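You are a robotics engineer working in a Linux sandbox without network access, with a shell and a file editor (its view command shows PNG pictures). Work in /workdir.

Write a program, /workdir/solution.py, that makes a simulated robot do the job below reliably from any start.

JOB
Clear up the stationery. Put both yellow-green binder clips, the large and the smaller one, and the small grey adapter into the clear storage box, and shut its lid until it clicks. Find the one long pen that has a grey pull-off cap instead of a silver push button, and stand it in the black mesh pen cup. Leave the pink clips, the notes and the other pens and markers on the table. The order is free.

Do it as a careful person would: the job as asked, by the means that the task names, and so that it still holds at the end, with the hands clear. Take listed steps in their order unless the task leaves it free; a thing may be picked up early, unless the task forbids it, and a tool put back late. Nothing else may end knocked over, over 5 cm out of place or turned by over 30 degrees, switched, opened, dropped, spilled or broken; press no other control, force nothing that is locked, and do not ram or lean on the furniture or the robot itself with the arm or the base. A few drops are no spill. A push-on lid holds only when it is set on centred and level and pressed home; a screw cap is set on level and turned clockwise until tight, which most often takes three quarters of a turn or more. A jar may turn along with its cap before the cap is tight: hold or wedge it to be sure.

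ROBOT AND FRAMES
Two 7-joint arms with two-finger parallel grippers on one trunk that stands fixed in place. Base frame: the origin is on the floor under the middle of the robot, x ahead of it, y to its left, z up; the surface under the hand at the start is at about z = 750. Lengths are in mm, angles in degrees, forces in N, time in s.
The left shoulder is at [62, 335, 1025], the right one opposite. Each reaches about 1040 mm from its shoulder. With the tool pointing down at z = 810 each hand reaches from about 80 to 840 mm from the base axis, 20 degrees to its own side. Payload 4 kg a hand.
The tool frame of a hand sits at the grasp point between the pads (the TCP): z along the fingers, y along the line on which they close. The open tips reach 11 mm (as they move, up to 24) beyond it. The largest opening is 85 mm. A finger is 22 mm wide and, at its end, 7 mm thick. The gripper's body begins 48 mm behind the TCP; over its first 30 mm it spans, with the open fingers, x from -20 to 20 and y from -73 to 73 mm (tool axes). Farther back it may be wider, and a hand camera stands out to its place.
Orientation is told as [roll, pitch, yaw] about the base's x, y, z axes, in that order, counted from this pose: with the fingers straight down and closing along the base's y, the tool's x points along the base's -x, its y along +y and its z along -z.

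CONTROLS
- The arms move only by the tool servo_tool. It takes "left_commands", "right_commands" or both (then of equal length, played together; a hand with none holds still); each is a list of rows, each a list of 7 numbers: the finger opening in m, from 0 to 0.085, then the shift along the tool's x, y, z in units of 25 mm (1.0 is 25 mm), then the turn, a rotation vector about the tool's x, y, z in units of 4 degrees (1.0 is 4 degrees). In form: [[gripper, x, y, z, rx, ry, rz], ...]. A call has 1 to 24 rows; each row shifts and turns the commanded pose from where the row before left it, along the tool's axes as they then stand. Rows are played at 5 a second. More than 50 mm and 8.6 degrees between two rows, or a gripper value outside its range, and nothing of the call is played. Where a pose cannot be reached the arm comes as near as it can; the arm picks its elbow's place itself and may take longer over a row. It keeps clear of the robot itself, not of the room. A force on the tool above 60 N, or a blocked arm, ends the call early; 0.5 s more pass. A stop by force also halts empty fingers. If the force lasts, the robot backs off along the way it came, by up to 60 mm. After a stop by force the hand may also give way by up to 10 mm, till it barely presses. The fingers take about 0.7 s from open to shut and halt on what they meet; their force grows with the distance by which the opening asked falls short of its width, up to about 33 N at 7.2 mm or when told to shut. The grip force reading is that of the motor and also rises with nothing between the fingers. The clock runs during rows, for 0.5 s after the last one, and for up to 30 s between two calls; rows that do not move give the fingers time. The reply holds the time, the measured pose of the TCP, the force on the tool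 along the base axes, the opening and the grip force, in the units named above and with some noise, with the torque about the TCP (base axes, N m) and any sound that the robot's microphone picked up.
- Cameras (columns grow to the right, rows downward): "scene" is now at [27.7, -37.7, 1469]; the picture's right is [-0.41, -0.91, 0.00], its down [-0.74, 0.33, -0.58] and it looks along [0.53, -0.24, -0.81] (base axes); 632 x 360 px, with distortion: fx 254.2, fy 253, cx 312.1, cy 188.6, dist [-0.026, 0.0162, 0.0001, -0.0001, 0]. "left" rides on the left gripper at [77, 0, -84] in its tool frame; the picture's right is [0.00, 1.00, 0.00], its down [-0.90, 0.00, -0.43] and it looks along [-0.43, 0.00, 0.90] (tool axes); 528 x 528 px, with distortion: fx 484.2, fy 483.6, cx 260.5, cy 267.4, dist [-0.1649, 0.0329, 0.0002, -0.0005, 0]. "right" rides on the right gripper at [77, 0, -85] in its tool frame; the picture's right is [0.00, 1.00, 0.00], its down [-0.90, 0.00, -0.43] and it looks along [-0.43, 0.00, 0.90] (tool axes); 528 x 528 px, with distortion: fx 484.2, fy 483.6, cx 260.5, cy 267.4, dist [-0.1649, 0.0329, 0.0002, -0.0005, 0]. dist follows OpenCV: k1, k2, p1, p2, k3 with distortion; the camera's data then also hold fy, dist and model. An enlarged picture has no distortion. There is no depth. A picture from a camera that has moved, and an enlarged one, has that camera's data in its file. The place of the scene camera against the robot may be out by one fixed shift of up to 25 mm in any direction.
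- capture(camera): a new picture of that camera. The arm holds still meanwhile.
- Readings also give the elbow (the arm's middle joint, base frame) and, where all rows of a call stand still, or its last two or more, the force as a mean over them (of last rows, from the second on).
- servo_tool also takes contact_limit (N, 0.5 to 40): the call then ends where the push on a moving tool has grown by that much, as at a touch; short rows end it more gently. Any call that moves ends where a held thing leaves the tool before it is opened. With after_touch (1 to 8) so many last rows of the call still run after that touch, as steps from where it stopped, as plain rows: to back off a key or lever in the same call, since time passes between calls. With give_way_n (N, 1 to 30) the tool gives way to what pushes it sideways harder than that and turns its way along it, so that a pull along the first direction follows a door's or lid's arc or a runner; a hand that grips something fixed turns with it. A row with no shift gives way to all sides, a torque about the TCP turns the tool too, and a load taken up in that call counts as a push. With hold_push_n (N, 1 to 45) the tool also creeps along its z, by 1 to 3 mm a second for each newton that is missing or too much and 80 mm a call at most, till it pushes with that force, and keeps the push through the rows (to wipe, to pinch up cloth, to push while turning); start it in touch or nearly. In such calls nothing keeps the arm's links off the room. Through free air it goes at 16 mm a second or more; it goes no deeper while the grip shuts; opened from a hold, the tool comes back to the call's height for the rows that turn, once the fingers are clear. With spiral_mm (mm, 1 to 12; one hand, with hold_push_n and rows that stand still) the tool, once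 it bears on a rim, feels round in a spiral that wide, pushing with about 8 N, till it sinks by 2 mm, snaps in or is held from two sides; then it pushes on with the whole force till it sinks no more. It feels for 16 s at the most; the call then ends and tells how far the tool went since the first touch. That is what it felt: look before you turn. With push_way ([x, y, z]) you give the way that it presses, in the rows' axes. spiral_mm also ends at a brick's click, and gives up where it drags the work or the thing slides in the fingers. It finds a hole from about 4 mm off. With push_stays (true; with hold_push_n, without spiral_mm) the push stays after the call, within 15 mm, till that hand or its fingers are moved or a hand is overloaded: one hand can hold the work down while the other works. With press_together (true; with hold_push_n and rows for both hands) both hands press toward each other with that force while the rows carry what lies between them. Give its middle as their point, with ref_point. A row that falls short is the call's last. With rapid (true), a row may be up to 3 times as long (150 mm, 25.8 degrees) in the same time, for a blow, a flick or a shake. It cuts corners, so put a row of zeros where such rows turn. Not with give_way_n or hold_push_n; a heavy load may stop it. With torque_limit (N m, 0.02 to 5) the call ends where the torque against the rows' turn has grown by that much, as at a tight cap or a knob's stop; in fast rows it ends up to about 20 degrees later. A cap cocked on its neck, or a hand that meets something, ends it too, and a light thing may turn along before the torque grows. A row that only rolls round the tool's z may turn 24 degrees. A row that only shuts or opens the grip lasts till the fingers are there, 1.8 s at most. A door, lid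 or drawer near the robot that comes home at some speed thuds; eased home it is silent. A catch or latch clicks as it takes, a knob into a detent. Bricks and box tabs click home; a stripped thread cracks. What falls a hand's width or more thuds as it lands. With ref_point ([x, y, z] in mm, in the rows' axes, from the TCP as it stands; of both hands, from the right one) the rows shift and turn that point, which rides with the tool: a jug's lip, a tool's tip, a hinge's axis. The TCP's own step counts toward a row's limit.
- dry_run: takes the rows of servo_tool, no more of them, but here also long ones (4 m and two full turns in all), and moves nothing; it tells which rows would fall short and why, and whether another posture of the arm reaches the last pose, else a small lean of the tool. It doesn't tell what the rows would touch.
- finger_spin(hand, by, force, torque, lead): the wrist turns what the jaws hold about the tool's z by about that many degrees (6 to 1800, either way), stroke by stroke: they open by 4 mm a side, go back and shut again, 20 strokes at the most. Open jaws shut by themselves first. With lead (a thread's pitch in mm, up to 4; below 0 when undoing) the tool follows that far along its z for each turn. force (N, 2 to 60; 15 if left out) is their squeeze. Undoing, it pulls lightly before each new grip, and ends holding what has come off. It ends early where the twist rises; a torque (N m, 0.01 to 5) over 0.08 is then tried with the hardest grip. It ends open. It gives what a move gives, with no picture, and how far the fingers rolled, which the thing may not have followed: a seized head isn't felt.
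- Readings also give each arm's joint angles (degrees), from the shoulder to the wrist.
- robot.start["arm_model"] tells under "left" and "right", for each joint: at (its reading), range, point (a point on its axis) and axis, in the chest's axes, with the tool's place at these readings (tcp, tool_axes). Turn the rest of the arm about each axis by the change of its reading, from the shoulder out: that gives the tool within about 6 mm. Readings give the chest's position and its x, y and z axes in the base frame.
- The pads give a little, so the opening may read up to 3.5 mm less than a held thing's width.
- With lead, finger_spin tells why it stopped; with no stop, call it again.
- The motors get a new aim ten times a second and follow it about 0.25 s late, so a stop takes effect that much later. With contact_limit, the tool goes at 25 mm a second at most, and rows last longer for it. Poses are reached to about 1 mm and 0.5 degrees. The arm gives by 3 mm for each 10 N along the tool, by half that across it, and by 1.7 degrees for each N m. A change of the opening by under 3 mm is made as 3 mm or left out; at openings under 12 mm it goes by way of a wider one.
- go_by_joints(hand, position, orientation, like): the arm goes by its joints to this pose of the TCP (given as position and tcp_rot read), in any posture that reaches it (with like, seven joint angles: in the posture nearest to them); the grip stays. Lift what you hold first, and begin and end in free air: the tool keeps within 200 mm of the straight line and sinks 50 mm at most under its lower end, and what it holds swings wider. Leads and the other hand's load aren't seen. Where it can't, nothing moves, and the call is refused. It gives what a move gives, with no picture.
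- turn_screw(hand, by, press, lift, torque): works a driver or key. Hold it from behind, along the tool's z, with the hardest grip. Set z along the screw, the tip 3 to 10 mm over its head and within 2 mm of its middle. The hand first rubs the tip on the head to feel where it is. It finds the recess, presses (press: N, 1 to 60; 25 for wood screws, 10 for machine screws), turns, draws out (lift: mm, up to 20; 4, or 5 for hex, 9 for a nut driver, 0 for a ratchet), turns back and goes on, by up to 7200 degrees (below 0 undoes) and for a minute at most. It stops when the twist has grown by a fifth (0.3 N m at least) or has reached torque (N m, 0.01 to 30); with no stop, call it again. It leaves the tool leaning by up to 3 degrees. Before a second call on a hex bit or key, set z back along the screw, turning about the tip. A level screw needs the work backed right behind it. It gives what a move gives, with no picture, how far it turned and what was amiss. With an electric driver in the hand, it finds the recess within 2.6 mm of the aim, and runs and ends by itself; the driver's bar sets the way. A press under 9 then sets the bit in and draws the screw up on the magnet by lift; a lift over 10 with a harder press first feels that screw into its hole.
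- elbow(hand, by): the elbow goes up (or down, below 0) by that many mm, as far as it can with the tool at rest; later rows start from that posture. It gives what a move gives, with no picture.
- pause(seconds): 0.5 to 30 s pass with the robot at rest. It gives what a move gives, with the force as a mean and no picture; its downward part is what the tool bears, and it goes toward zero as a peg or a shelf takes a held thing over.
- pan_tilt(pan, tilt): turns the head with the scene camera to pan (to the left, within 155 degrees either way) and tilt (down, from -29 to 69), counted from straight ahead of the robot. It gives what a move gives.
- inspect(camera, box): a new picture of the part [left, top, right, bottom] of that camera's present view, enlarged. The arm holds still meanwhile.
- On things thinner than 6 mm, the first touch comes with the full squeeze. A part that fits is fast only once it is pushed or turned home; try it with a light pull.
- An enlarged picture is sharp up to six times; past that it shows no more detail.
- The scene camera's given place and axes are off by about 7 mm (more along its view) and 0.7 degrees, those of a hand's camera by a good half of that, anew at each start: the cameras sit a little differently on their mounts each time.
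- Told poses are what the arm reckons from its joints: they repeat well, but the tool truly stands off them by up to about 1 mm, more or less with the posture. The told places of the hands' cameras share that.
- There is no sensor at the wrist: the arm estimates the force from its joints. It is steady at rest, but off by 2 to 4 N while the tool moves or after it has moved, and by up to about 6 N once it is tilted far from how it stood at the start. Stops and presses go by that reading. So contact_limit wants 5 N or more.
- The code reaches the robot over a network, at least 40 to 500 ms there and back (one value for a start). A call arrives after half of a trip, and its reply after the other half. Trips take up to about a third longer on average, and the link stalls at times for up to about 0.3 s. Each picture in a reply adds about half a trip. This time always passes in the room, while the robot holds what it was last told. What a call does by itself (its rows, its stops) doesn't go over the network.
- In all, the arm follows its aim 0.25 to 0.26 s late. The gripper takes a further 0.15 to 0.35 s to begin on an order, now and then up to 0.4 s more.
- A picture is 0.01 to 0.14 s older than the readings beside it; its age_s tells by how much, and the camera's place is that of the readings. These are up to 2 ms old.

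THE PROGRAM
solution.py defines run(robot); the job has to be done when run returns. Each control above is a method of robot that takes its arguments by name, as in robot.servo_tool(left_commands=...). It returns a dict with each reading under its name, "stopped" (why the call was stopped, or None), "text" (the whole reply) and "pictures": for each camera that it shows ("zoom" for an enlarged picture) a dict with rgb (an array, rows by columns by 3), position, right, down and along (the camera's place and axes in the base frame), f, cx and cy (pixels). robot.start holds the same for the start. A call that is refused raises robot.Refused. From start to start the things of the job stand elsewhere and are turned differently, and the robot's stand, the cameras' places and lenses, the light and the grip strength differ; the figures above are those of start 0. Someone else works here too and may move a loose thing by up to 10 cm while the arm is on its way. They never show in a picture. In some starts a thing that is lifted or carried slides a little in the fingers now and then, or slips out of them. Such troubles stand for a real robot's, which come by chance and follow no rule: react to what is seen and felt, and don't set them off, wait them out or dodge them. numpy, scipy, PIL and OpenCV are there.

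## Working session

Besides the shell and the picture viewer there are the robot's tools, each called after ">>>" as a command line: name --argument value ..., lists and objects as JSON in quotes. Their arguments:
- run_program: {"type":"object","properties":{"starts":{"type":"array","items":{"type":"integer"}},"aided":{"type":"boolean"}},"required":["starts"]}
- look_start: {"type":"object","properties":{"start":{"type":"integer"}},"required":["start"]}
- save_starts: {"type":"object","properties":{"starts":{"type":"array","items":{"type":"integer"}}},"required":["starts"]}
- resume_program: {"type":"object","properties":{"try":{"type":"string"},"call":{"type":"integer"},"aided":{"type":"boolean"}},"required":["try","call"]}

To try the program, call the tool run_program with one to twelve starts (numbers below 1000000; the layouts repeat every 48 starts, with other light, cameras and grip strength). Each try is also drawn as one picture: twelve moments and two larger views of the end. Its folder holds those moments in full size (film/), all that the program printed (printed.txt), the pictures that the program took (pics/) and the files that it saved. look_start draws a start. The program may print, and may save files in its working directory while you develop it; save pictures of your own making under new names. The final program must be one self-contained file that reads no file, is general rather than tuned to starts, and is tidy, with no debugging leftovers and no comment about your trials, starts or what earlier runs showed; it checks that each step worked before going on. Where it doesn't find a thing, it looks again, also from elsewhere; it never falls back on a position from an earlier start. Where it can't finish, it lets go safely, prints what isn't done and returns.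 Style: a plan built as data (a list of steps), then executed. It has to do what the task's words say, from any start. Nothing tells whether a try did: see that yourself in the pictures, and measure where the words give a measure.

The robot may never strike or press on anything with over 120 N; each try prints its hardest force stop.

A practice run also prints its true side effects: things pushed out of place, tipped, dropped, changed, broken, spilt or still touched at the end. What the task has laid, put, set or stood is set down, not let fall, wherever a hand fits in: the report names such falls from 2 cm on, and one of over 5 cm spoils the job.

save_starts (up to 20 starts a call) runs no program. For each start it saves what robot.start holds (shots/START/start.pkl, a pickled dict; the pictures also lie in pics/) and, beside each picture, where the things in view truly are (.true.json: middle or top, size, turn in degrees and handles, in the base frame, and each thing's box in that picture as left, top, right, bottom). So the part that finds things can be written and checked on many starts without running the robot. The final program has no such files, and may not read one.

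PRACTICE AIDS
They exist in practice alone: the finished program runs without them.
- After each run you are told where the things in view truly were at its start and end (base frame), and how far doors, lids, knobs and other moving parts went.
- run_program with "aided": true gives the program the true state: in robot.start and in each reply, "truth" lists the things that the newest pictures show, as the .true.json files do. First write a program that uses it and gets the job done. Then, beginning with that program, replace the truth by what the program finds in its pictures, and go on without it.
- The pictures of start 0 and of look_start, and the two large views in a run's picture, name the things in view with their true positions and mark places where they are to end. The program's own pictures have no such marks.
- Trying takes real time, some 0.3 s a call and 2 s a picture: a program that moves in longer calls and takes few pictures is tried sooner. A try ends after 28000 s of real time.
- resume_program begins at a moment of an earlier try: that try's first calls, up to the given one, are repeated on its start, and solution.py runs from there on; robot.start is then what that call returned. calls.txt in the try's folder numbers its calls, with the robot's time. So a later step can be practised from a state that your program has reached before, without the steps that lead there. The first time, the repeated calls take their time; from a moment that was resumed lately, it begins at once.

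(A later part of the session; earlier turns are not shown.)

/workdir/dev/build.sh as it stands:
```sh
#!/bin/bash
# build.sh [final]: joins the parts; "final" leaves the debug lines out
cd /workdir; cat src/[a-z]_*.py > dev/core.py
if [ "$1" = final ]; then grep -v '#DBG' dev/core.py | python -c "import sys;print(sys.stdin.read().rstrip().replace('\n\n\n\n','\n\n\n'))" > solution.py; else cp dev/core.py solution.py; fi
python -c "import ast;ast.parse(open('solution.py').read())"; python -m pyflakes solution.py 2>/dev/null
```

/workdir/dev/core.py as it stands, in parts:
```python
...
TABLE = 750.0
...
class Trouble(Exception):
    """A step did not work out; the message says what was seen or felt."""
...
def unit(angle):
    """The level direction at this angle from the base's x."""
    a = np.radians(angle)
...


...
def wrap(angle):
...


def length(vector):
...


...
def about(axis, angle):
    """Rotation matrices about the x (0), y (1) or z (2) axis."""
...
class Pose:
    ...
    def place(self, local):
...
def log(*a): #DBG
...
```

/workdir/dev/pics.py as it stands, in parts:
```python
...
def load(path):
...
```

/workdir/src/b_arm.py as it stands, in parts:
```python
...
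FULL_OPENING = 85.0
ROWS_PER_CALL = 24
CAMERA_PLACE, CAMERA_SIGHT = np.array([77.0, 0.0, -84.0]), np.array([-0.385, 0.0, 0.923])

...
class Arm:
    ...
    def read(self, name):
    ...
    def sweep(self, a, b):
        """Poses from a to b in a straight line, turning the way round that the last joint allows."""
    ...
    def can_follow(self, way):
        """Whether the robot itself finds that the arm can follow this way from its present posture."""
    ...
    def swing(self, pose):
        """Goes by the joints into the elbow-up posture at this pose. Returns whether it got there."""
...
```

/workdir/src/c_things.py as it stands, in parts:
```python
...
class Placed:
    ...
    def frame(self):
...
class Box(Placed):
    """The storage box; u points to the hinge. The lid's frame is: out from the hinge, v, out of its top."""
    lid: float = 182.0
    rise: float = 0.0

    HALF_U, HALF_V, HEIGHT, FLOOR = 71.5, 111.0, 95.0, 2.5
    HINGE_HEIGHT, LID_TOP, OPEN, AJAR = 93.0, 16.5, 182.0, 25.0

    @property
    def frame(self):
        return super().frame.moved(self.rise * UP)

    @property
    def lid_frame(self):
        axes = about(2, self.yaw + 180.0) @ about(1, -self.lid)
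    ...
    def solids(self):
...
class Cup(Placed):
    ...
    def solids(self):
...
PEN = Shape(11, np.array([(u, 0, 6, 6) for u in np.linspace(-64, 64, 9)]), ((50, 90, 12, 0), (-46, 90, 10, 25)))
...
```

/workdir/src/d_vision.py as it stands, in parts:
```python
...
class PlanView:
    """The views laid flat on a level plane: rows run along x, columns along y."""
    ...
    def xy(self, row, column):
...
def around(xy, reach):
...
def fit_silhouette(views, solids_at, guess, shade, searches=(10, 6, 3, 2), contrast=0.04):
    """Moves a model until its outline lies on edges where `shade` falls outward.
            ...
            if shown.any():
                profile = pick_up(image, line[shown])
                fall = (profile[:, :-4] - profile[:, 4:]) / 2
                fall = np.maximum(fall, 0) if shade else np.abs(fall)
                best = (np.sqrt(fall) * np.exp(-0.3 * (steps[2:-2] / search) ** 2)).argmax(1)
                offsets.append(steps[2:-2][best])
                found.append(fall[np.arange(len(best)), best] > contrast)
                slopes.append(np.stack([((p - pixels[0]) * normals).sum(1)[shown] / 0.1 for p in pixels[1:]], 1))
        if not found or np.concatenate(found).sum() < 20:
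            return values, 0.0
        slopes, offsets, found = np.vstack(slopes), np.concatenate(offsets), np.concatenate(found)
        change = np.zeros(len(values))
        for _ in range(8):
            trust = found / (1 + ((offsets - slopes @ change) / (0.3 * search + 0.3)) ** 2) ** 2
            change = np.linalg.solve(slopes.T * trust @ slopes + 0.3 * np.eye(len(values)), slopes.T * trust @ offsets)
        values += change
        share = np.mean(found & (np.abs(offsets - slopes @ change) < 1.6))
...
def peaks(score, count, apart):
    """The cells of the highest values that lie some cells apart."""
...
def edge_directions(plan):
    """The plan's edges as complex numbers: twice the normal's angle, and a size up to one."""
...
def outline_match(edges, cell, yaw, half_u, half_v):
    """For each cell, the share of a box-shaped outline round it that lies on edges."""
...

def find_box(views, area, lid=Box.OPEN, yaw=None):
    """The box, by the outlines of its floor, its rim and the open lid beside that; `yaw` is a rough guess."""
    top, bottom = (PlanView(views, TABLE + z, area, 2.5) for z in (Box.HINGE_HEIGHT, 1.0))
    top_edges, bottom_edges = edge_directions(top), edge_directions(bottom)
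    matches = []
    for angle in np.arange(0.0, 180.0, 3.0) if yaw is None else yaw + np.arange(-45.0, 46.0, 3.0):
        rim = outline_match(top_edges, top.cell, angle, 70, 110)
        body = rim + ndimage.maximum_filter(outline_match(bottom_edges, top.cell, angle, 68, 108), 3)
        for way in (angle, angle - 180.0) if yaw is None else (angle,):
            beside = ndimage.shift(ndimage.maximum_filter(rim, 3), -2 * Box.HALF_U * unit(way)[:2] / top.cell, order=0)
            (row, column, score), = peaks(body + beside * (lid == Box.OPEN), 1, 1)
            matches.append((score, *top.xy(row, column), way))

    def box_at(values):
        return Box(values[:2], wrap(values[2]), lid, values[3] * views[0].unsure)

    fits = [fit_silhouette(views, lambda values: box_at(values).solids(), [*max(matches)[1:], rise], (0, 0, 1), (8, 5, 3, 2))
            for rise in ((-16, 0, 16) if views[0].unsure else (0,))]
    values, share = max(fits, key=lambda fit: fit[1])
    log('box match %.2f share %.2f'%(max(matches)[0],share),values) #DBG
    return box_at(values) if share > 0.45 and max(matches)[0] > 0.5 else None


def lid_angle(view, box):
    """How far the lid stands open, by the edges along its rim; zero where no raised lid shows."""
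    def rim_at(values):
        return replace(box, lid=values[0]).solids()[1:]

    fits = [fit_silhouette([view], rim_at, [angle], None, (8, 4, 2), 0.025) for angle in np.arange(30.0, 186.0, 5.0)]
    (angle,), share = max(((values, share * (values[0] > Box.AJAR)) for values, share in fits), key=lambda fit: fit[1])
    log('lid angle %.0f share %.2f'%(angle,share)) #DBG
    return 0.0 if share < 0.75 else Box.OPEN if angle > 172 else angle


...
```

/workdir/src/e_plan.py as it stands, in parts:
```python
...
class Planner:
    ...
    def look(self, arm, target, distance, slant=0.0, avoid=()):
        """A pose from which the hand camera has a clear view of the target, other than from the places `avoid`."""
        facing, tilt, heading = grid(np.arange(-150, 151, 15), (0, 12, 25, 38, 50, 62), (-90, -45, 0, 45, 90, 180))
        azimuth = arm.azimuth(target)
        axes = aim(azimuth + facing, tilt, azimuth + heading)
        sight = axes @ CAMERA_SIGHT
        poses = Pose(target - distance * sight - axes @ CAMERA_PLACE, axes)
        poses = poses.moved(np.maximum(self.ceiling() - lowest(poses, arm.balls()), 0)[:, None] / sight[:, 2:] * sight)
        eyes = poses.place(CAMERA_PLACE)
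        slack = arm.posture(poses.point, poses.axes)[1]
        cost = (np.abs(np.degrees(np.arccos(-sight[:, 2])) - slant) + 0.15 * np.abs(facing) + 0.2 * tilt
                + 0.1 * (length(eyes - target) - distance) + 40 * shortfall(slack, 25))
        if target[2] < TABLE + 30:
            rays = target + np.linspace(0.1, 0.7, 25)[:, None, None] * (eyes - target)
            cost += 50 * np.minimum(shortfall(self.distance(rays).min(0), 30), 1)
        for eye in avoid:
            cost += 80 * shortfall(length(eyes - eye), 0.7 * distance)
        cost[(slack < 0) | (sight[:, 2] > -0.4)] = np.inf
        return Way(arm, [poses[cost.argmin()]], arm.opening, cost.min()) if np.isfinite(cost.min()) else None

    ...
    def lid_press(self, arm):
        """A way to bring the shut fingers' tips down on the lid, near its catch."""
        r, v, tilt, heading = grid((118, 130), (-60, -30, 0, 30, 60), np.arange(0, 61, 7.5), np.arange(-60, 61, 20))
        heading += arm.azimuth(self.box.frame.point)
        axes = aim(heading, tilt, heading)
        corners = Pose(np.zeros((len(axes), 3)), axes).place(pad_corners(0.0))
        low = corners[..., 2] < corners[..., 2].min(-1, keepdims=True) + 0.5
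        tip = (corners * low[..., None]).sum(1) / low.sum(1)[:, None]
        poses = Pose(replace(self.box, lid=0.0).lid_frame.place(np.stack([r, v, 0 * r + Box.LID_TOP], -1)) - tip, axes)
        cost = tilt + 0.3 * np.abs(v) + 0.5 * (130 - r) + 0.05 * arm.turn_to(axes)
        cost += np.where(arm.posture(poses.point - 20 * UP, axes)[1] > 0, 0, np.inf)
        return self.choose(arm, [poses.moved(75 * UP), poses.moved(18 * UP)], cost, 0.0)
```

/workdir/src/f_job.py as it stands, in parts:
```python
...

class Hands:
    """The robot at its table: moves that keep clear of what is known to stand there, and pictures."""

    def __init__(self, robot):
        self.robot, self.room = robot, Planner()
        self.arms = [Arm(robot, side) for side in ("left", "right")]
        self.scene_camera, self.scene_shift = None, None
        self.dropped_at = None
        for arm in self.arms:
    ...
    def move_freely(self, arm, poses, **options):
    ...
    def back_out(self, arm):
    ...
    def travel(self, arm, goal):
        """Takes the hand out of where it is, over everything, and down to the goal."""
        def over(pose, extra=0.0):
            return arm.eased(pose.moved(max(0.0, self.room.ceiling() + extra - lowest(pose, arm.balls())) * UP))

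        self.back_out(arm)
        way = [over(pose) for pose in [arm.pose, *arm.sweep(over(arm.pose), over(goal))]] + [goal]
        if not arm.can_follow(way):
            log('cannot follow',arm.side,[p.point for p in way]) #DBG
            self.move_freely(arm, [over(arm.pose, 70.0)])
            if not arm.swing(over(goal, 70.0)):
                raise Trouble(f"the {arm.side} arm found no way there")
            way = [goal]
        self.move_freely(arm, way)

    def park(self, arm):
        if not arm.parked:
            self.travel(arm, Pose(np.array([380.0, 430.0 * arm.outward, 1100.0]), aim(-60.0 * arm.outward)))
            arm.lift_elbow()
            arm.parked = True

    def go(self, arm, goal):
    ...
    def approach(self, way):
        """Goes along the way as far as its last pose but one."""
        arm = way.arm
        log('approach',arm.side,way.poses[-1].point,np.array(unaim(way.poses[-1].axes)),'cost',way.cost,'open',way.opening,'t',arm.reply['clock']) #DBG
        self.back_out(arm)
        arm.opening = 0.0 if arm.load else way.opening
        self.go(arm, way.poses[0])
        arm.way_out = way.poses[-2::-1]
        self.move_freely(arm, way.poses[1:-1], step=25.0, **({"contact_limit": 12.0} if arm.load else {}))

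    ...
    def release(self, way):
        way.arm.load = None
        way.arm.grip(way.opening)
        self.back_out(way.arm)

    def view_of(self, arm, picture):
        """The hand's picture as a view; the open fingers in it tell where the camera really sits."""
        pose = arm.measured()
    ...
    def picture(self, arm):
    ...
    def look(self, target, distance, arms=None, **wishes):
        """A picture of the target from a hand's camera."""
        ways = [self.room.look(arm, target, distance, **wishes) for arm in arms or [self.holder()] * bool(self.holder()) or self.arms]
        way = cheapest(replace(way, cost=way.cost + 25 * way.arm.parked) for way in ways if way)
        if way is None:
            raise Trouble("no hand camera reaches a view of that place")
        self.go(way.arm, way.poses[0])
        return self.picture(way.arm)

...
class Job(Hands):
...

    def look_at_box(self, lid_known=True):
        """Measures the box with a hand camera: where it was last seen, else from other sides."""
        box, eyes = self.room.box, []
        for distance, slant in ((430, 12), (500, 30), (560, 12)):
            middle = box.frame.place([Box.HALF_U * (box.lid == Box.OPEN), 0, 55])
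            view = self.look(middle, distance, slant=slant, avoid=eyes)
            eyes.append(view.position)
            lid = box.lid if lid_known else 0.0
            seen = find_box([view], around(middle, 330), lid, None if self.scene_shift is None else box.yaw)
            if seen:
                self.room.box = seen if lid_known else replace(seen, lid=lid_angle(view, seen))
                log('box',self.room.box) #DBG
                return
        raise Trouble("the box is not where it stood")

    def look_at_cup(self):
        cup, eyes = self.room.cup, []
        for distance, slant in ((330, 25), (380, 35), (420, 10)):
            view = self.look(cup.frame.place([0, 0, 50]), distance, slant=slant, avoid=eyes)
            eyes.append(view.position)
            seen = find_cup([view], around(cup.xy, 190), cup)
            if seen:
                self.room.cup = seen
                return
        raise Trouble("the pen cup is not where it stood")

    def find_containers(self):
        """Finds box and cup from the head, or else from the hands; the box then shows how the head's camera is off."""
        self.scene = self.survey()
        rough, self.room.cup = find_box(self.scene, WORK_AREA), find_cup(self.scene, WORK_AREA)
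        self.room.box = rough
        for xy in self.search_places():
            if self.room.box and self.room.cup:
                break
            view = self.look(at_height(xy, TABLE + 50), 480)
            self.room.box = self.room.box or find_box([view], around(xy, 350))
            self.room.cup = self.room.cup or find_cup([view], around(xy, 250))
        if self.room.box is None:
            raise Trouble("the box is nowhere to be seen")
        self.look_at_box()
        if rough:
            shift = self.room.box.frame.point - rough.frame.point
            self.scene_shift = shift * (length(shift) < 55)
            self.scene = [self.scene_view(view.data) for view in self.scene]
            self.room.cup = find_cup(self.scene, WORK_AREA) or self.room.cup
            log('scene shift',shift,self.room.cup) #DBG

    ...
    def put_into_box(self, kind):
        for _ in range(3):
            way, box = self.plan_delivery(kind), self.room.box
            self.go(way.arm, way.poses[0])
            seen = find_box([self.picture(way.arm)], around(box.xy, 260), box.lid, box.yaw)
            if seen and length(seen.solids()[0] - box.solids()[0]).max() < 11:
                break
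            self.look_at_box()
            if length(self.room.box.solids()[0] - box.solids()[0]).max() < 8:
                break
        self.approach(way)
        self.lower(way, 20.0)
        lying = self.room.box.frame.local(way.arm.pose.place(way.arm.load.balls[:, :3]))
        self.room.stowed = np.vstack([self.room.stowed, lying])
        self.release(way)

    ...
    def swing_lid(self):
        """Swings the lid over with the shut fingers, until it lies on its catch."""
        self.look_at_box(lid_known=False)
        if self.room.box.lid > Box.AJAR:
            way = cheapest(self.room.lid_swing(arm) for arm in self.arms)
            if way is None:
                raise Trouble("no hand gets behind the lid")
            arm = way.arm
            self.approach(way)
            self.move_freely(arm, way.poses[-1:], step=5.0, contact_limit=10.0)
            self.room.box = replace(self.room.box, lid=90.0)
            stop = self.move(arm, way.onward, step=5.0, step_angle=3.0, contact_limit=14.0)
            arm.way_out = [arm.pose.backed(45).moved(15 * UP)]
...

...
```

>>> run_program --starts '[0]' --aided true

```text
start 0: the program crashed; ended at 14 s after 7 calls; force stops 0; side effects: none; picture: runs/008_start0/film.png
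truly, at the start (base frame, mm): large binder clip middle [332.0, -43.0, 754.0], turned 98.0 degrees; storage box middle [717.0, -109.0, 798.0], turned 41.0 degrees; medium binder clip middle [421.0, -16.0, 753.0], turned -85.0 degrees; adapter middle [294.0, -317.0, 756.0], turned -141.0 degrees; storage box lid middle [826.0, -14.0, 827.0], turned to 182.3 degrees (shut 0.0, open 182.0); capped pen middle [420.0, -185.0, 755.0], turned 0.0 degrees; pen cup middle [317.0, 80.0, 799.0], turned -150.0 degrees; medium green clip jaw middle [421.0, -17.0, 756.0], turned to -0.0 degrees (shut 0.0, open 36.0); black pen button middle [572.0, 128.0, 756.0], slid to -0.0 (shut 0.0, open 7.0); upper medium green clip handle middle [423.0, -40.0, 754.0], turned to -0.0 degrees (shut 0.0, open 163.0); lower medium green clip handle middle [423.0, -40.0, 751.0], turned to -0.0 degrees (shut 0.0, open 163.0); upper large green clip handle middle [327.0, -13.0, 754.0], turned to -0.0 degrees (shut 0.0, open 162.0); lower large green clip handle middle [327.0, -13.0, 752.0], turned to -0.0 degrees (shut 0.0, open 162.0); large green clip jaw middle [331.0, -41.0, 758.0], turned to -0.0 degrees (shut 0.0, open 36.0); memo note middle [607.0, 143.0, 750.0], its own corners [[588.0, 93.0, 750.0], [658.0, 124.0, 750.0], [627.0, 193.0, 750.0], [557.0, 163.0, 750.0]], 100% lying open; gel pen middle [638.0, 158.0, 755.0], turned 113.0 degrees
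truly, at the end (base frame, mm): large binder clip middle [332.0, -43.0, 754.0], turned 98.0 degrees; storage box middle [717.0, -109.0, 798.0], turned 41.0 degrees; medium binder clip middle [421.0, -16.0, 753.0], turned -85.0 degrees; adapter middle [294.0, -317.0, 756.0], turned -141.0 degrees; storage box lid middle [826.0, -14.0, 827.0], turned to 182.3 degrees (shut 0.0, open 182.0); capped pen middle [420.0, -185.0, 755.0], turned 0.0 degrees; pen cup middle [317.0, 80.0, 799.0], turned -150.0 degrees; phone middle [590.0, -382.0, 754.0], turned 84.0 degrees; black pen refill middle [610.0, 331.0, 753.0], slid to -0.0 (shut 0.0, open 7.0); small pink clip jaw middle [604.0, 296.0, 755.0], turned to -0.0 degrees (shut 0.0, open 36.0); small binder clip middle [604.0, 296.0, 753.0], turned -50.0 degrees; upper small pink clip handle middle [615.0, 282.0, 754.0], turned to -0.0 degrees (shut 0.0, open 165.0); lower small pink clip handle middle [615.0, 283.0, 752.0], turned to -0.0 degrees (shut 0.0, open 165.0); memo note middle [631.0, 308.0, 750.0], its own corners [[684.0, 306.0, 750.0], [632.0, 361.0, 750.0], [577.0, 309.0, 750.0], [629.0, 254.0, 750.0]], 100% lying open
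truly, parts that move: storage box lid turns from 0 (shut) to 182 (open) degrees: 182.3 at the start, 182.3 to 182.3 on the way, 182.3 at the end; medium green clip jaw turns from 0 (shut) to 36 (open) degrees: -0 at the start, -0 to -0 on the way, -0 at the end; black pen button slides from 0 (shut) to 7 (open) mm: -0 at the start, -0 to -0 on the way, -0 at the end; upper medium green clip handle turns from 0 (shut) to 163 (open) degrees: -0 at the start, -0 to -0 on the way, -0 at the end; lower medium green clip handle turns from 0 (shut) to 163 (open) degrees: -0 at the start, -0 to -0 on the way, -0 at the end; upper large green clip handle turns from 0 (shut) to 162 (open) degrees: -0 at the start, -0 to -0 on the way, -0 at the end; lower large green clip handle turns from 0 (shut) to 162 (open) degrees: -0 at the start, -0 to -0 on the way, -0 at the end; large green clip jaw turns from 0 (shut) to 36 (open) degrees: -0 at the start, -0 to -0 on the way, -0 at the end
Traceback (most recent call last):
  File "solution.py", line 1506, in run
    if all(need in done for need in step.needs) and attempt(lambda: step.action(job, *step.arguments), step.name, step.tries):
                                                    ~~~~~~~^^^^^^^^^^^^^^^^^^^^^^^^^^^^^^^^^^^^^^^^^^^^^^^^^^^^^^^^^^^^^^^^^^
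  File "solution.py", line 1494, in attempt
    action()
    ~~~~~~^^
  File "solution.py", line 1506, in <lambda>
    if all(need in done for need in step.needs) and attempt(lambda: step.action(job, *step.arguments), step.name, step.tries):
                                                                    ~~~~~~~~~~~^^^^^^^^^^^^^^^^^^^^^^
  File "solution.py", line 1217, in find_containers
    self.scene = self.survey()
                 ~~~~~~~~~~~^^
  File "solution.py", line 1147, in survey
    return [self.zoom(np.array(list(product(x, y, (TABLE, TABLE + 50))))) for x, y in parts]
            ~~~~~~~~~^^^^^^^^^^^^^^^^^^^^^^^^^^^^^^^^^^^^^^^^^^^^^^^^^^^^
  File "solution.py", line 1152, in zoom
    log_truth(reply) #DBG
    ~~~~~~~~~^^^^^^^
  File "solution.py", line 1522, in log_truth
    log('   TRUTH',reply['clock'],n,v,*(('in tool',arm.measured().local(v[:3]),'model',arm.load.frame.place([0,0,5])) if arm and arm.load and v[2]>765 and n not in('pen cup','storage box','storage box lid') else ())); LAST[n]=v #DBG
                   ~~~~~^^^^^^^^^
KeyError: 'clock'
```

```bash
cd /workdir; wc -l src/*; sed -i "s/log('   TRUTH',reply\['clock'\]/log('   TRUTH',reply.get('clock','')/" src/f_job.py; dev/build.sh
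```

```text
  130 src/a_base.py
  181 src/b_arm.py
  107 src/c_things.py
  341 src/d_vision.py
  267 src/e_plan.py
  496 src/f_job.py
 1522 total
```

>>> run_program --starts '[0]' --aided true

```text
start 0: the program ran to its end; ended at 279 s after 143 calls; force stops 0; side effects: none; picture: runs/009_start0/film.png
truly, at the start (base frame, mm): large binder clip middle [332.0, -43.0, 754.0], turned 98.0 degrees; storage box middle [717.0, -109.0, 798.0], turned 41.0 degrees; medium binder clip middle [421.0, -16.0, 753.0], turned -85.0 degrees; adapter middle [294.0, -317.0, 756.0], turned -141.0 degrees; storage box lid middle [826.0, -14.0, 827.0], turned to 182.3 degrees (shut 0.0, open 182.0); capped pen middle [420.0, -185.0, 755.0], turned 0.0 degrees; pen cup middle [317.0, 80.0, 799.0], turned -150.0 degrees; medium green clip jaw middle [421.0, -17.0, 756.0], turned to -0.0 degrees (shut 0.0, open 36.0); black pen button middle [572.0, 128.0, 756.0], slid to -0.0 (shut 0.0, open 7.0); upper medium green clip handle middle [423.0, -40.0, 754.0], turned to -0.0 degrees (shut 0.0, open 163.0); lower medium green clip handle middle [423.0, -40.0, 751.0], turned to -0.0 degrees (shut 0.0, open 163.0); upper large green clip handle middle [327.0, -13.0, 754.0], turned to -0.0 degrees (shut 0.0, open 162.0); lower large green clip handle middle [327.0, -13.0, 752.0], turned to -0.0 degrees (shut 0.0, open 162.0); large green clip jaw middle [331.0, -41.0, 758.0], turned to -0.0 degrees (shut 0.0, open 36.0); memo note middle [607.0, 143.0, 750.0], its own corners [[588.0, 93.0, 750.0], [658.0, 124.0, 750.0], [627.0, 193.0, 750.0], [557.0, 163.0, 750.0]], 100% lying open; gel pen middle [638.0, 158.0, 755.0], turned 113.0 degrees
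truly, at the end (base frame, mm): storage box middle [717.0, -109.0, 798.0], turned 41.0 degrees; adapter middle [736.0, -64.0, 759.0], turned -135.0 degrees; storage box lid middle [826.0, -14.0, 827.0], turned to 182.3 degrees (shut 0.0, open 182.0); capped pen middle [313.0, 79.0, 819.0], turned -167.0 degrees; pen cup middle [317.0, 80.0, 799.0], turned -150.0 degrees; phone middle [590.0, -382.0, 754.0], turned 84.0 degrees; pen cap middle [312.0, 79.0, 875.0], turned -167.0 degrees; black pen refill middle [610.0, 331.0, 753.0], slid to -0.0 (shut 0.0, open 7.0); small pink clip jaw middle [604.0, 296.0, 755.0], turned to -0.0 degrees (shut 0.0, open 36.0); small binder clip middle [604.0, 296.0, 753.0], turned -50.0 degrees; upper small pink clip handle middle [615.0, 282.0, 754.0], turned to -0.0 degrees (shut 0.0, open 165.0); lower small pink clip handle middle [615.0, 283.0, 752.0], turned to -0.0 degrees (shut 0.0, open 165.0); memo note middle [631.0, 308.0, 750.0], its own corners [[684.0, 306.0, 750.0], [632.0, 361.0, 750.0], [577.0, 309.0, 750.0], [629.0, 254.0, 750.0]], 100% lying open; clear pen refill middle [652.0, 334.0, 755.0], slid to -0.0 (shut 0.0, open 7.0); black pen refill middle [660.0, 357.0, 756.0], slid to -0.0 (shut 0.0, open 7.0); memo note middle [596.0, 245.0, 750.0], its own corners [[628.0, 202.0, 750.0], [640.0, 277.0, 750.0], [564.0, 289.0, 750.0], [553.0, 214.0, 750.0]], 100% lying open
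truly, parts that move: storage box lid turns from 0 (shut) to 182 (open) degrees: 182.3 at the start, 182.3 to 182.3 on the way, 182.3 at the end; medium green clip jaw turns from 0 (shut) to 36 (open) degrees: -0 at the start, -0 to -0 on the way, -0 at the end; black pen button slides from 0 (shut) to 7 (open) mm: -0 at the start, -0 to -0 on the way, -0 at the end; upper medium green clip handle turns from 0 (shut) to 163 (open) degrees: -0 at the start, -0 to -0 on the way, -0 at the end; lower medium green clip handle turns from 0 (shut) to 163 (open) degrees: -0 at the start, -0 to -0 on the way, 0 at the end; upper large green clip handle turns from 0 (shut) to 162 (open) degrees: -0 at the start, -0 to -0 on the way, -0 at the end; lower large green clip handle turns from 0 (shut) to 162 (open) degrees: -0 at the start, -0 to -0 on the way, 0 at the end; large green clip jaw turns from 0 (shut) to 36 (open) degrees: -0 at the start, -0 to -0 on the way, -0 at the end
press the lid shut: no click at -0 N, with the lid -8 mm above its seat
press the lid shut: no click at 1 N, with the lid -8 mm above its seat
press the lid shut: no click at 0 N, with the lid -8 mm above its seat
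Not done: press the lid shut
```

```bash
cd /workdir; cut -c1-230 runs/009_start0/log.txt; ls runs/009_start0/pics | grep png | tr '\n' ' '
```

```text
camera left [-3.4   2.45  2.82] 0.96
camera right [-2.88 -2.23  1.36] 0.87
== STEP find the box and the pen cup 0.0
   TRUTH  large binder clip [332. -43. 754.  98.   4.]
   TRUTH  storage box [ 717. -109.  798.   41.    0.]
   TRUTH  adapter [ 294. -317.  756. -141.    0.]
   TRUTH  storage box lid [826.  -14.  827.  182.3   0. ]
   TRUTH  capped pen [ 420. -185.  755.    0.   90.]
   TRUTH  pen cup [ 317.   80.  799. -150.    0.]
box match 1.71 share 0.69 [ 718.7  -117.49   40.49   18.72]
cup [0.34 0.73 0.   0.29 0.  ] [309.91  72.46]
box match 2.21 share 0.92 [ 717.41 -113.24   41.12    0.  ]
box Box(xy=array([ 717.41, -113.24]), yaw=np.float64(41.11584708684012), lid=182.0, rise=np.float64(0.0))
cup [0.36 0.   0.   0.92 0.  ] [303.2   75.48]
scene shift [ -1.29   4.24 -18.72] Cup(xy=array([303.2 ,  75.48]), yaw=0.0)
== STEP put one yellow-green clip into the box 24.4
see yellow-green clip [(array([409.22, -21.73]), 273, 6.5, np.float64(0.89)), (array([319.37, -47.78]), 102, 9, np.float64(0.9))]
   TRUTH  medium binder clip [421. -16. 753. -85.   3.]
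see yellow-green clip [(array([422.31, -16.65]), 276, 6.5, np.float64(0.94)), (array([332.71, -42.88]), 99, 9, np.float64(0.93))]
approach right [333.03 -44.86 774.83] [-81.   0.   0.] cost 17.6 open 48.0 t 32.6
see yellow-green clip [(array([331.78, -41.99]), 99, 9, np.float64(0.93)), (array([420.62, -15.42]), 279, 6.5, np.float64(0.89))]
corrected [-0.94  0.89] 0.0
lowered None [-0.29  0.47  0.77] [-0.6, 0.0, -1.1] w 48.1
grip 31.9 of 32 33.0 [-1.2, 0.6, -0.9]
   TRUTH  large binder clip [ 684. -105.  908.   56.    5.] in tool [-1.17  1.29 22.2 ] model [-2.    0.   19.83]
box match 0.93 share 0.89 [ 714.01 -112.47   41.14    0.  ]
approach right [ 683.57 -106.3   779.83] [-123.88    0.      0.  ] cost 7.33 open 42.9 t 55.5
lowered None [ 0.43  0.3  -0.23] [0.7, -0.3, 0.3] w 31.9
   TRUTH  large binder clip [ 684. -105.  757.   56.    4.]
in box yellow-green clip [(array([ 684.82, -105.98]), 57, 9, np.float64(0.97))]
== STEP put the other yellow-green clip into the box 78.2
see yellow-green clip [(array([409.22, -21.73]), 273, 6.5, np.float64(0.89)), (array([319.37, -47.78]), 102, 9, np.float64(0.9))]
see yellow-green clip [(array([421.78, -17.48]), 273, 6.5, np.float64(0.93))]
approach right [421.68 -15.48 775.37] [93.  0.  0.] cost 17.53 open 41.0 t 83.3
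see yellow-green clip [(array([422.32, -17.03]), 276, 6.5, np.float64(0.94))]
corrected [0.54 0.45] 3.0
lowered None [ 0.29 -0.06  0.23] [0.6, 0.9, 1.4] w 40.3
grip 25.2 of 25 32.5 [0.7, 1.0, 1.7]
   TRUTH  medium binder clip [ 728. -112.  908. -123.   10.] in tool [-1.29 -1.68 22.68] model [-2.    0.1  20.37]
box match 1.12 share 0.96 [ 717.63 -112.07   41.59    0.  ]
approach right [ 747.94 -118.86  782.33] [ 56.12   9.   -21.47] cost 15.01 open 36.2 t 103.4
lowered None [-0.04  0.16 -0.43] [-0.1, -0.6, 0.3] w 24.9
   TRUTH  medium binder clip [ 750. -120.  756. -123.    3.]
in box yellow-green clip [(array([ 751.52, -121.8 ]), 237, 6.5, np.float64(0.92)), (array([ 684.7 , -106.18]), 57, 9, np.float64(0.97))]
== STEP put the adapter into the box 123.0
see adapter [(array([ 278.79, -327.69]), 41, 12, 0.73)]
see adapter [(array([ 292.15, -320.43]), 219, 12, 0.97), (array([ 204.16, -276.64]), 189, 12, 0.35)]
approach right [ 295.   -318.11  777.71] [  39.09   15.   -140.91] cost 45.83 open 34.0 t 129.0
see adapter [(array([ 292.41, -319.84]), 39, 12, 0.92)]
corrected [0.25 0.59] 0.2
lowered None [0.56 0.52 0.09] [-0.3, -0.5, -1.5] w 33.1
grip 18.0 of 18 32.9 [-0.3, -0.5, -0.9]
   TRUTH  adapter [ 718.  -85.  915. -140.   24.] in tool [ 5.65 -1.04 21.46] model [ 2.34  0.01 22.88]
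box match 1.16 share 0.87 [ 717.79 -110.48   41.59    0.  ]
approach right [724.27 -71.42 788.08] [41.12  9.   58.53] cost 28.1 open 29.0 t 150.7
lowered None [ 1.13 -0.58  1.12] [0.3, -0.8, -0.5] w 18.0
   TRUTH  adapter [ 736.  -64.  759. -135.    0.]
in box adapter [(array([735.26, -68.09]), 45, 12, 0.64)]
== STEP swing the lid over 170.4
box match 1.04 share 0.73 [826.49 -17.61  41.28   0.  ]
lid angle 126 share 0.72
box Box(xy=array([826.49, -17.61]), yaw=np.float64(41.28103750226032), lid=0.0, rise=np.float64(0.0))
== STEP press the lid shut 174.2
approach right [783.41 -56.16 904.1 ] [ 2.39 22.5   2.39] cost 23.27 open 0.0 t 174.2
press [1.8, -0.3, -0.6] -6.52 False
press [2.3, 0.2, -0.1] -7.82 False
TROUBLE press the lid shut no click at -0 N, with the lid -8 mm above its seat
box match 0.88 share 0.92 [827.14 -16.11  41.33   0.  ]
lid angle 132 share 0.41
box Box(xy=array([827.14, -16.11]), yaw=np.float64(41.32628593959413), lid=0.0, rise=np.float64(0.0))
approach right [784.03 -54.41 904.1 ] [22.47 22.5  22.47] cost 23.28 open 0.0 t 190.9
press [1.7, 0.1, 0.7] -7.92 False
TROUBLE press the lid shut no click at 1 N, with the lid -8 mm above its seat
box match 0.86 share 0.92 [826.57 -16.18  41.36   0.  ]
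lid angle 133 share 0.40
box Box(xy=array([826.57, -16.18]), yaw=np.float64(41.36432775413334), lid=0.0, rise=np.float64(0.0))
approach right [783.48 -54.5  904.1 ] [22.48 22.5  22.48] cost 23.28 open 0.0 t 205.6
press [3.3, -1.0, 0.0] -8.02 False
TROUBLE press the lid shut no click at 0 N, with the lid -8 mm above its seat
== STEP stand the capped pen in the cup 218.1
see capped pen [(array([ 410.5, -188. ]), 90, 11, 0.97)]
see capped pen [(array([ 420.6, -181.3]), 90, 11, 0.98)]
approach left [ 420.6  -124.11  777.43] [-90.   37.5 -90. ] cost 8.4 open 28.0 t 229.1
see capped pen [(array([ 420. , -181.7]), 90, 11, 0.97)]
corrected [-0.6 -0.4] 0.0
lowered None [-0.2  -1.09 -0.53] [-0.4, 1.0, -0.9] w 28.1
grip 12.8 of 12 32.8 [-0.4, 1.0, -0.8]
   TRUTH  capped pen [ 386.  -14. 1056.   58.   53.] in tool [34.13  0.12 54.02] model [31.71 -0.   52.61]
cup [0.26 0.   0.26 0.26 0.   1.  ] [314.93  78.72]
approach left [318.65  99.83 882.19] [  80.    52.5 -100. ] cost 5.75 open 13.8 t 249.7
   TRUTH  capped pen [ 314.   79.  841. -168.    1.] in tool [34.8  -0.24 53.05] model [31.71 -0.   52.61]
lowered None [-0.15  0.07 -0.89] [0.7, 0.3, -0.6] w 12.8
   TRUTH  capped pen [ 313.   79.  819. -167.    0.]
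see capped pen []
== STEP take the hands clear 274.9
000_left.png 000_right.png 000_scene.png 008_scene.png 009_zoom.png 010_zoom.png 011_zoom.png 012_zoom.png 013_zoom.png 017_right.png 021_right.png 027_right.png 037_right.png 051_right.png 055_right.png 060_right.png 070_right.png 082_right.png 086_right.png 090_right.png 100_right.png 112_right.png 116_right.png 125_right.png 134_right.png 144_left.png 149_left.png 158_left.png 163_left.png 171_zoom.png 172_zoom.png 173_zoom.png 174_zoom.png 175_zoom.png 
```

```bash
cd /workdir; P=runs/009_start0/pics; python dev/sheet.py viz/s.png 4 0.8 - $P/017_right.png $P/027_right.png $P/037_right.png $P/090_right.png $P/100_right.png $P/112_right.png $P/158_left.png $P/163_left.png
```

```text
(no output)
```

View /workdir/viz/s.png

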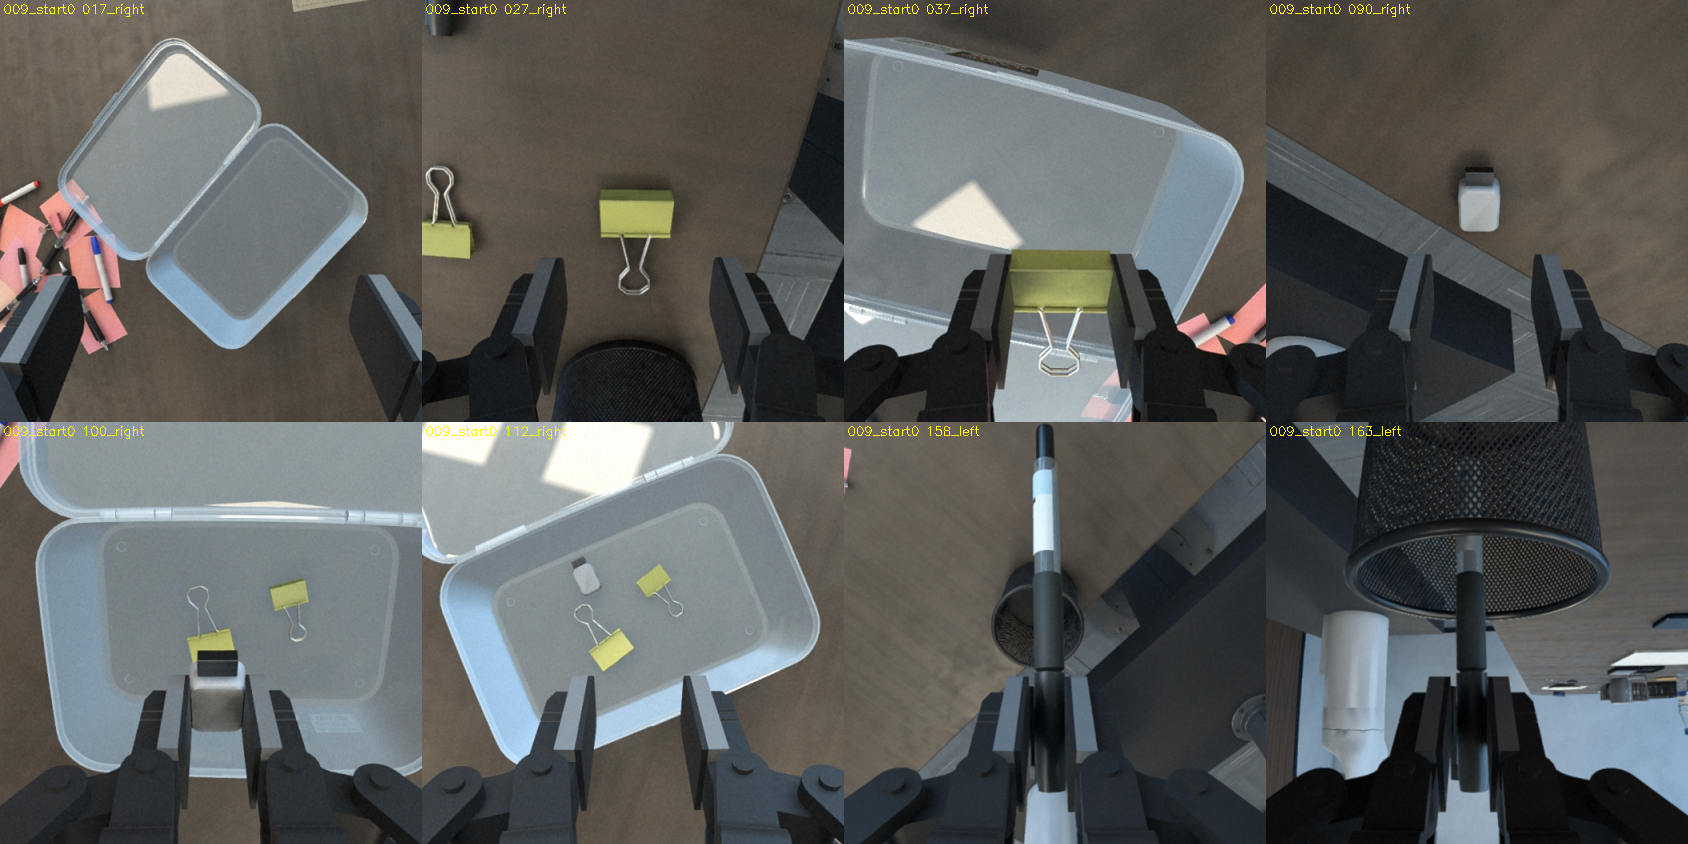

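```bash
cd /workdir; P=runs/009_start0/pics; python dev/sheet.py viz/s.png 3 0.8 - $P/116_right.png $P/125_right.png $P/149_left.png
```

```text
(no output)
```

View /workdir/viz/s.png

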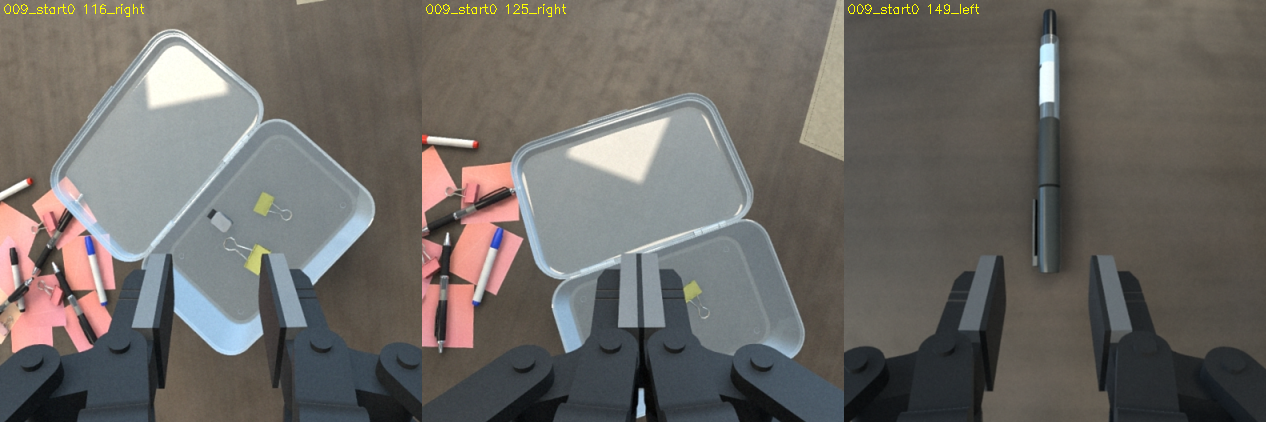

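```bash
cd /workdir; python - <<'E'
def sub(f,*pairs):
    s=open(f).read()
    for a,b in pairs:
        assert s.count(a)==1,(f,a,s.count(a))
        s=s.replace(a,b)
    open(f,'w').write(s)
open('dev/ed.py','w').write('''def sub(f,*pairs):
    f='/workdir/src/'+f; s=open(f).read()
    for a,b in pairs:
        if isinstance(a,tuple):
            i=s.index(a[0]); j=s.index(a[1],i) if a[1] else len(s); s=s[:i]+b+s[j:]
        else:
            assert s.count(a)==1,(f,a,s.count(a)); s=s.replace(a,b)
    open(f,'w').write(s)
''')
E
cd dev; python - <<'E'
from ed import sub
sub('b_arm.py',("np.array([-0.385, 0.0, 0.923])","np.array([-0.292, 0.0, 0.956])"))
sub('c_things.py',("HINGE_HEIGHT, LID_TOP, OPEN, AJAR = 93.0, 16.5, 182.0, 25.0","HINGE_HEIGHT, LID_TOP = 93.0, 16.5\n    SHUT, AJAR, UPRIGHT, OPEN = 0.0, 25.0, 90.0, 182.0"))
sub('d_vision.py',(("def find_box","def lid_angle"),'''def find_box(views, area, last=None):
    """The box, by the outlines of its floor, its rim and the open lid beside that; `last` is how it stood before."""
    top, bottom = (PlanView(views, TABLE + z, area, 2.5) for z in (Box.HINGE_HEIGHT, 1.0))
    top_edges, bottom_edges = edge_directions(top), edge_directions(bottom)
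    lid, matches = last.lid if last else Box.OPEN, []
    allowed = length(top.points[..., :2] - last.xy) < 125 if last else 1.0
    for angle in last.yaw + np.arange(-45.0, 46.0, 3.0) if last else np.arange(0.0, 180.0, 3.0):
        rim = outline_match(top_edges, top.cell, angle, 70, 110)
        body = rim + ndimage.maximum_filter(outline_match(bottom_edges, top.cell, angle, 68, 108), 3)
        for yaw in (angle,) if last else (angle, angle - 180.0):
            beside = ndimage.shift(ndimage.maximum_filter(rim, 3), -2 * Box.HALF_U * unit(yaw)[:2] / top.cell, order=0)
            (row, column, score), = peaks((body + beside * (lid != Box.SHUT)) * allowed, 1, 1)
            matches.append((score, *top.xy(row, column), yaw))

    def box_at(values):
        return Box(values[:2], wrap(values[2]), lid, values[3] * views[0].unsure)

    parts = 2 if lid in (Box.SHUT, Box.OPEN) else 1
    fits = [fit_silhouette(views, lambda values: box_at(values).solids()[:parts], [*max(matches)[1:], rise], (0, 0, 1), (8, 5, 3, 2))
            for rise in ((-16, 0, 16) if views[0].unsure else (0,))]
    values, share = max(fits, key=lambda fit: fit[1])
    log('box match %.2f share %.2f'%(max(matches)[0],share),values) #DBG
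    return box_at(values) if share > 0.45 and max(matches)[0] > 0.5 else None


'''),("np.concatenate(found).sum() < 20","np.concatenate(found).sum() < 30"),("return 0.0 if share < 0.75","return Box.SHUT if share < 0.75"))
sub('e_plan.py',("        sight = axes @ CAMERA_SIGHT\n","        sight = axes @ about(0, 14.0 * bool(arm.load and arm.load.thing.shape is PEN)) @ CAMERA_SIGHT\n"),
("replace(self.box, lid=0.0)","replace(self.box, lid=Box.SHUT)"))
sub('f_job.py',
(("        way = [over(pose) for pose in [arm.pose","    def park"),'''        way = [over(pose) for pose in [arm.pose, *arm.sweep(over(arm.pose), over(goal))]]
        if not arm.can_follow(way + [goal]):
            log('cannot follow',arm.side,[p.point for p in way]) #DBG
            self.move_freely(arm, [over(arm.pose, 70.0)])
            if not arm.swing(over(goal, 70.0)):
                raise Trouble(f"the {arm.side} arm found no way there")
            way = way[-1:]
        if way[-1].point[2] < goal.point[2] + 15:
            self.move_freely(arm, way + [goal])
        else:
            self.move_freely(arm, way)
            self.move_freely(arm, [goal], **FEELING)

'''),
('''self.move_freely(arm, way.poses[1:-1], step=25.0, **({"contact_limit": 12.0} if arm.load else {}))''',"self.move_freely(arm, way.poses[1:-1], **FEELING)"),
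("class Hands:",'''FEELING = {"step": 20.0, "contact_limit": 12.0}


class Hands:'''),
("        self.go(way.arm, way.poses[0])\n        return self.picture(way.arm)","        self.back_out(way.arm)\n        way.arm.opening = 0.0 if way.arm.load else FULL_OPENING\n        self.go(way.arm, way.poses[0])\n        return self.picture(way.arm)"),
(("    def look_at_box","    def look_at_cup"),'''    def look_at_box(self):
        """Measures the box with a hand camera, and its lid's angle if that is in doubt."""
        box, eyes = self.room.box, []
        in_doubt = box.lid not in (Box.SHUT, Box.OPEN)
        for distance, slant in ((460, 15), (520, 35), (580, 15)):
            middle = box.frame.place([0.4 * box.lid, 0, 60])
            view = self.look(middle, distance, slant=slant, avoid=eyes)
            eyes.append(view.position)
            seen = find_box([view], around(middle, 330), None if box.rise else box)
            if seen:
                self.room.box = replace(seen, lid=lid_angle(view, seen)) if in_doubt else seen
                log('box',self.room.box) #DBG
                return
        raise Trouble("the box is not where it stood")

'''),
("around(box.xy, 260), box.lid, box.yaw)","around(box.xy, 260), box)"),
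("        self.look_at_box(lid_known=False)\n        if self.room.box.lid > Box.AJAR:\n            way","        self.look_at_box()\n        if self.room.box.lid > Box.AJAR:\n            way"),
("            self.look_at_box(lid_known=False)\n","            self.look_at_box()\n"),
("            self.room.box = replace(self.room.box, lid=90.0)\n            stop","            self.room.box = replace(self.room.box, lid=Box.UPRIGHT)\n            stop"),
("replace(self.room.box, lid=90.0)","replace(self.room.box, lid=Box.UPRIGHT)"),
)
sub('f_job.py',("        if way[-1].point[2] < goal.point[2] + 15:","        if way[-1].point[2] < goal.point[2] + 15:"))
E
cd ..; dev/build.sh
```

```text
(no output)
```

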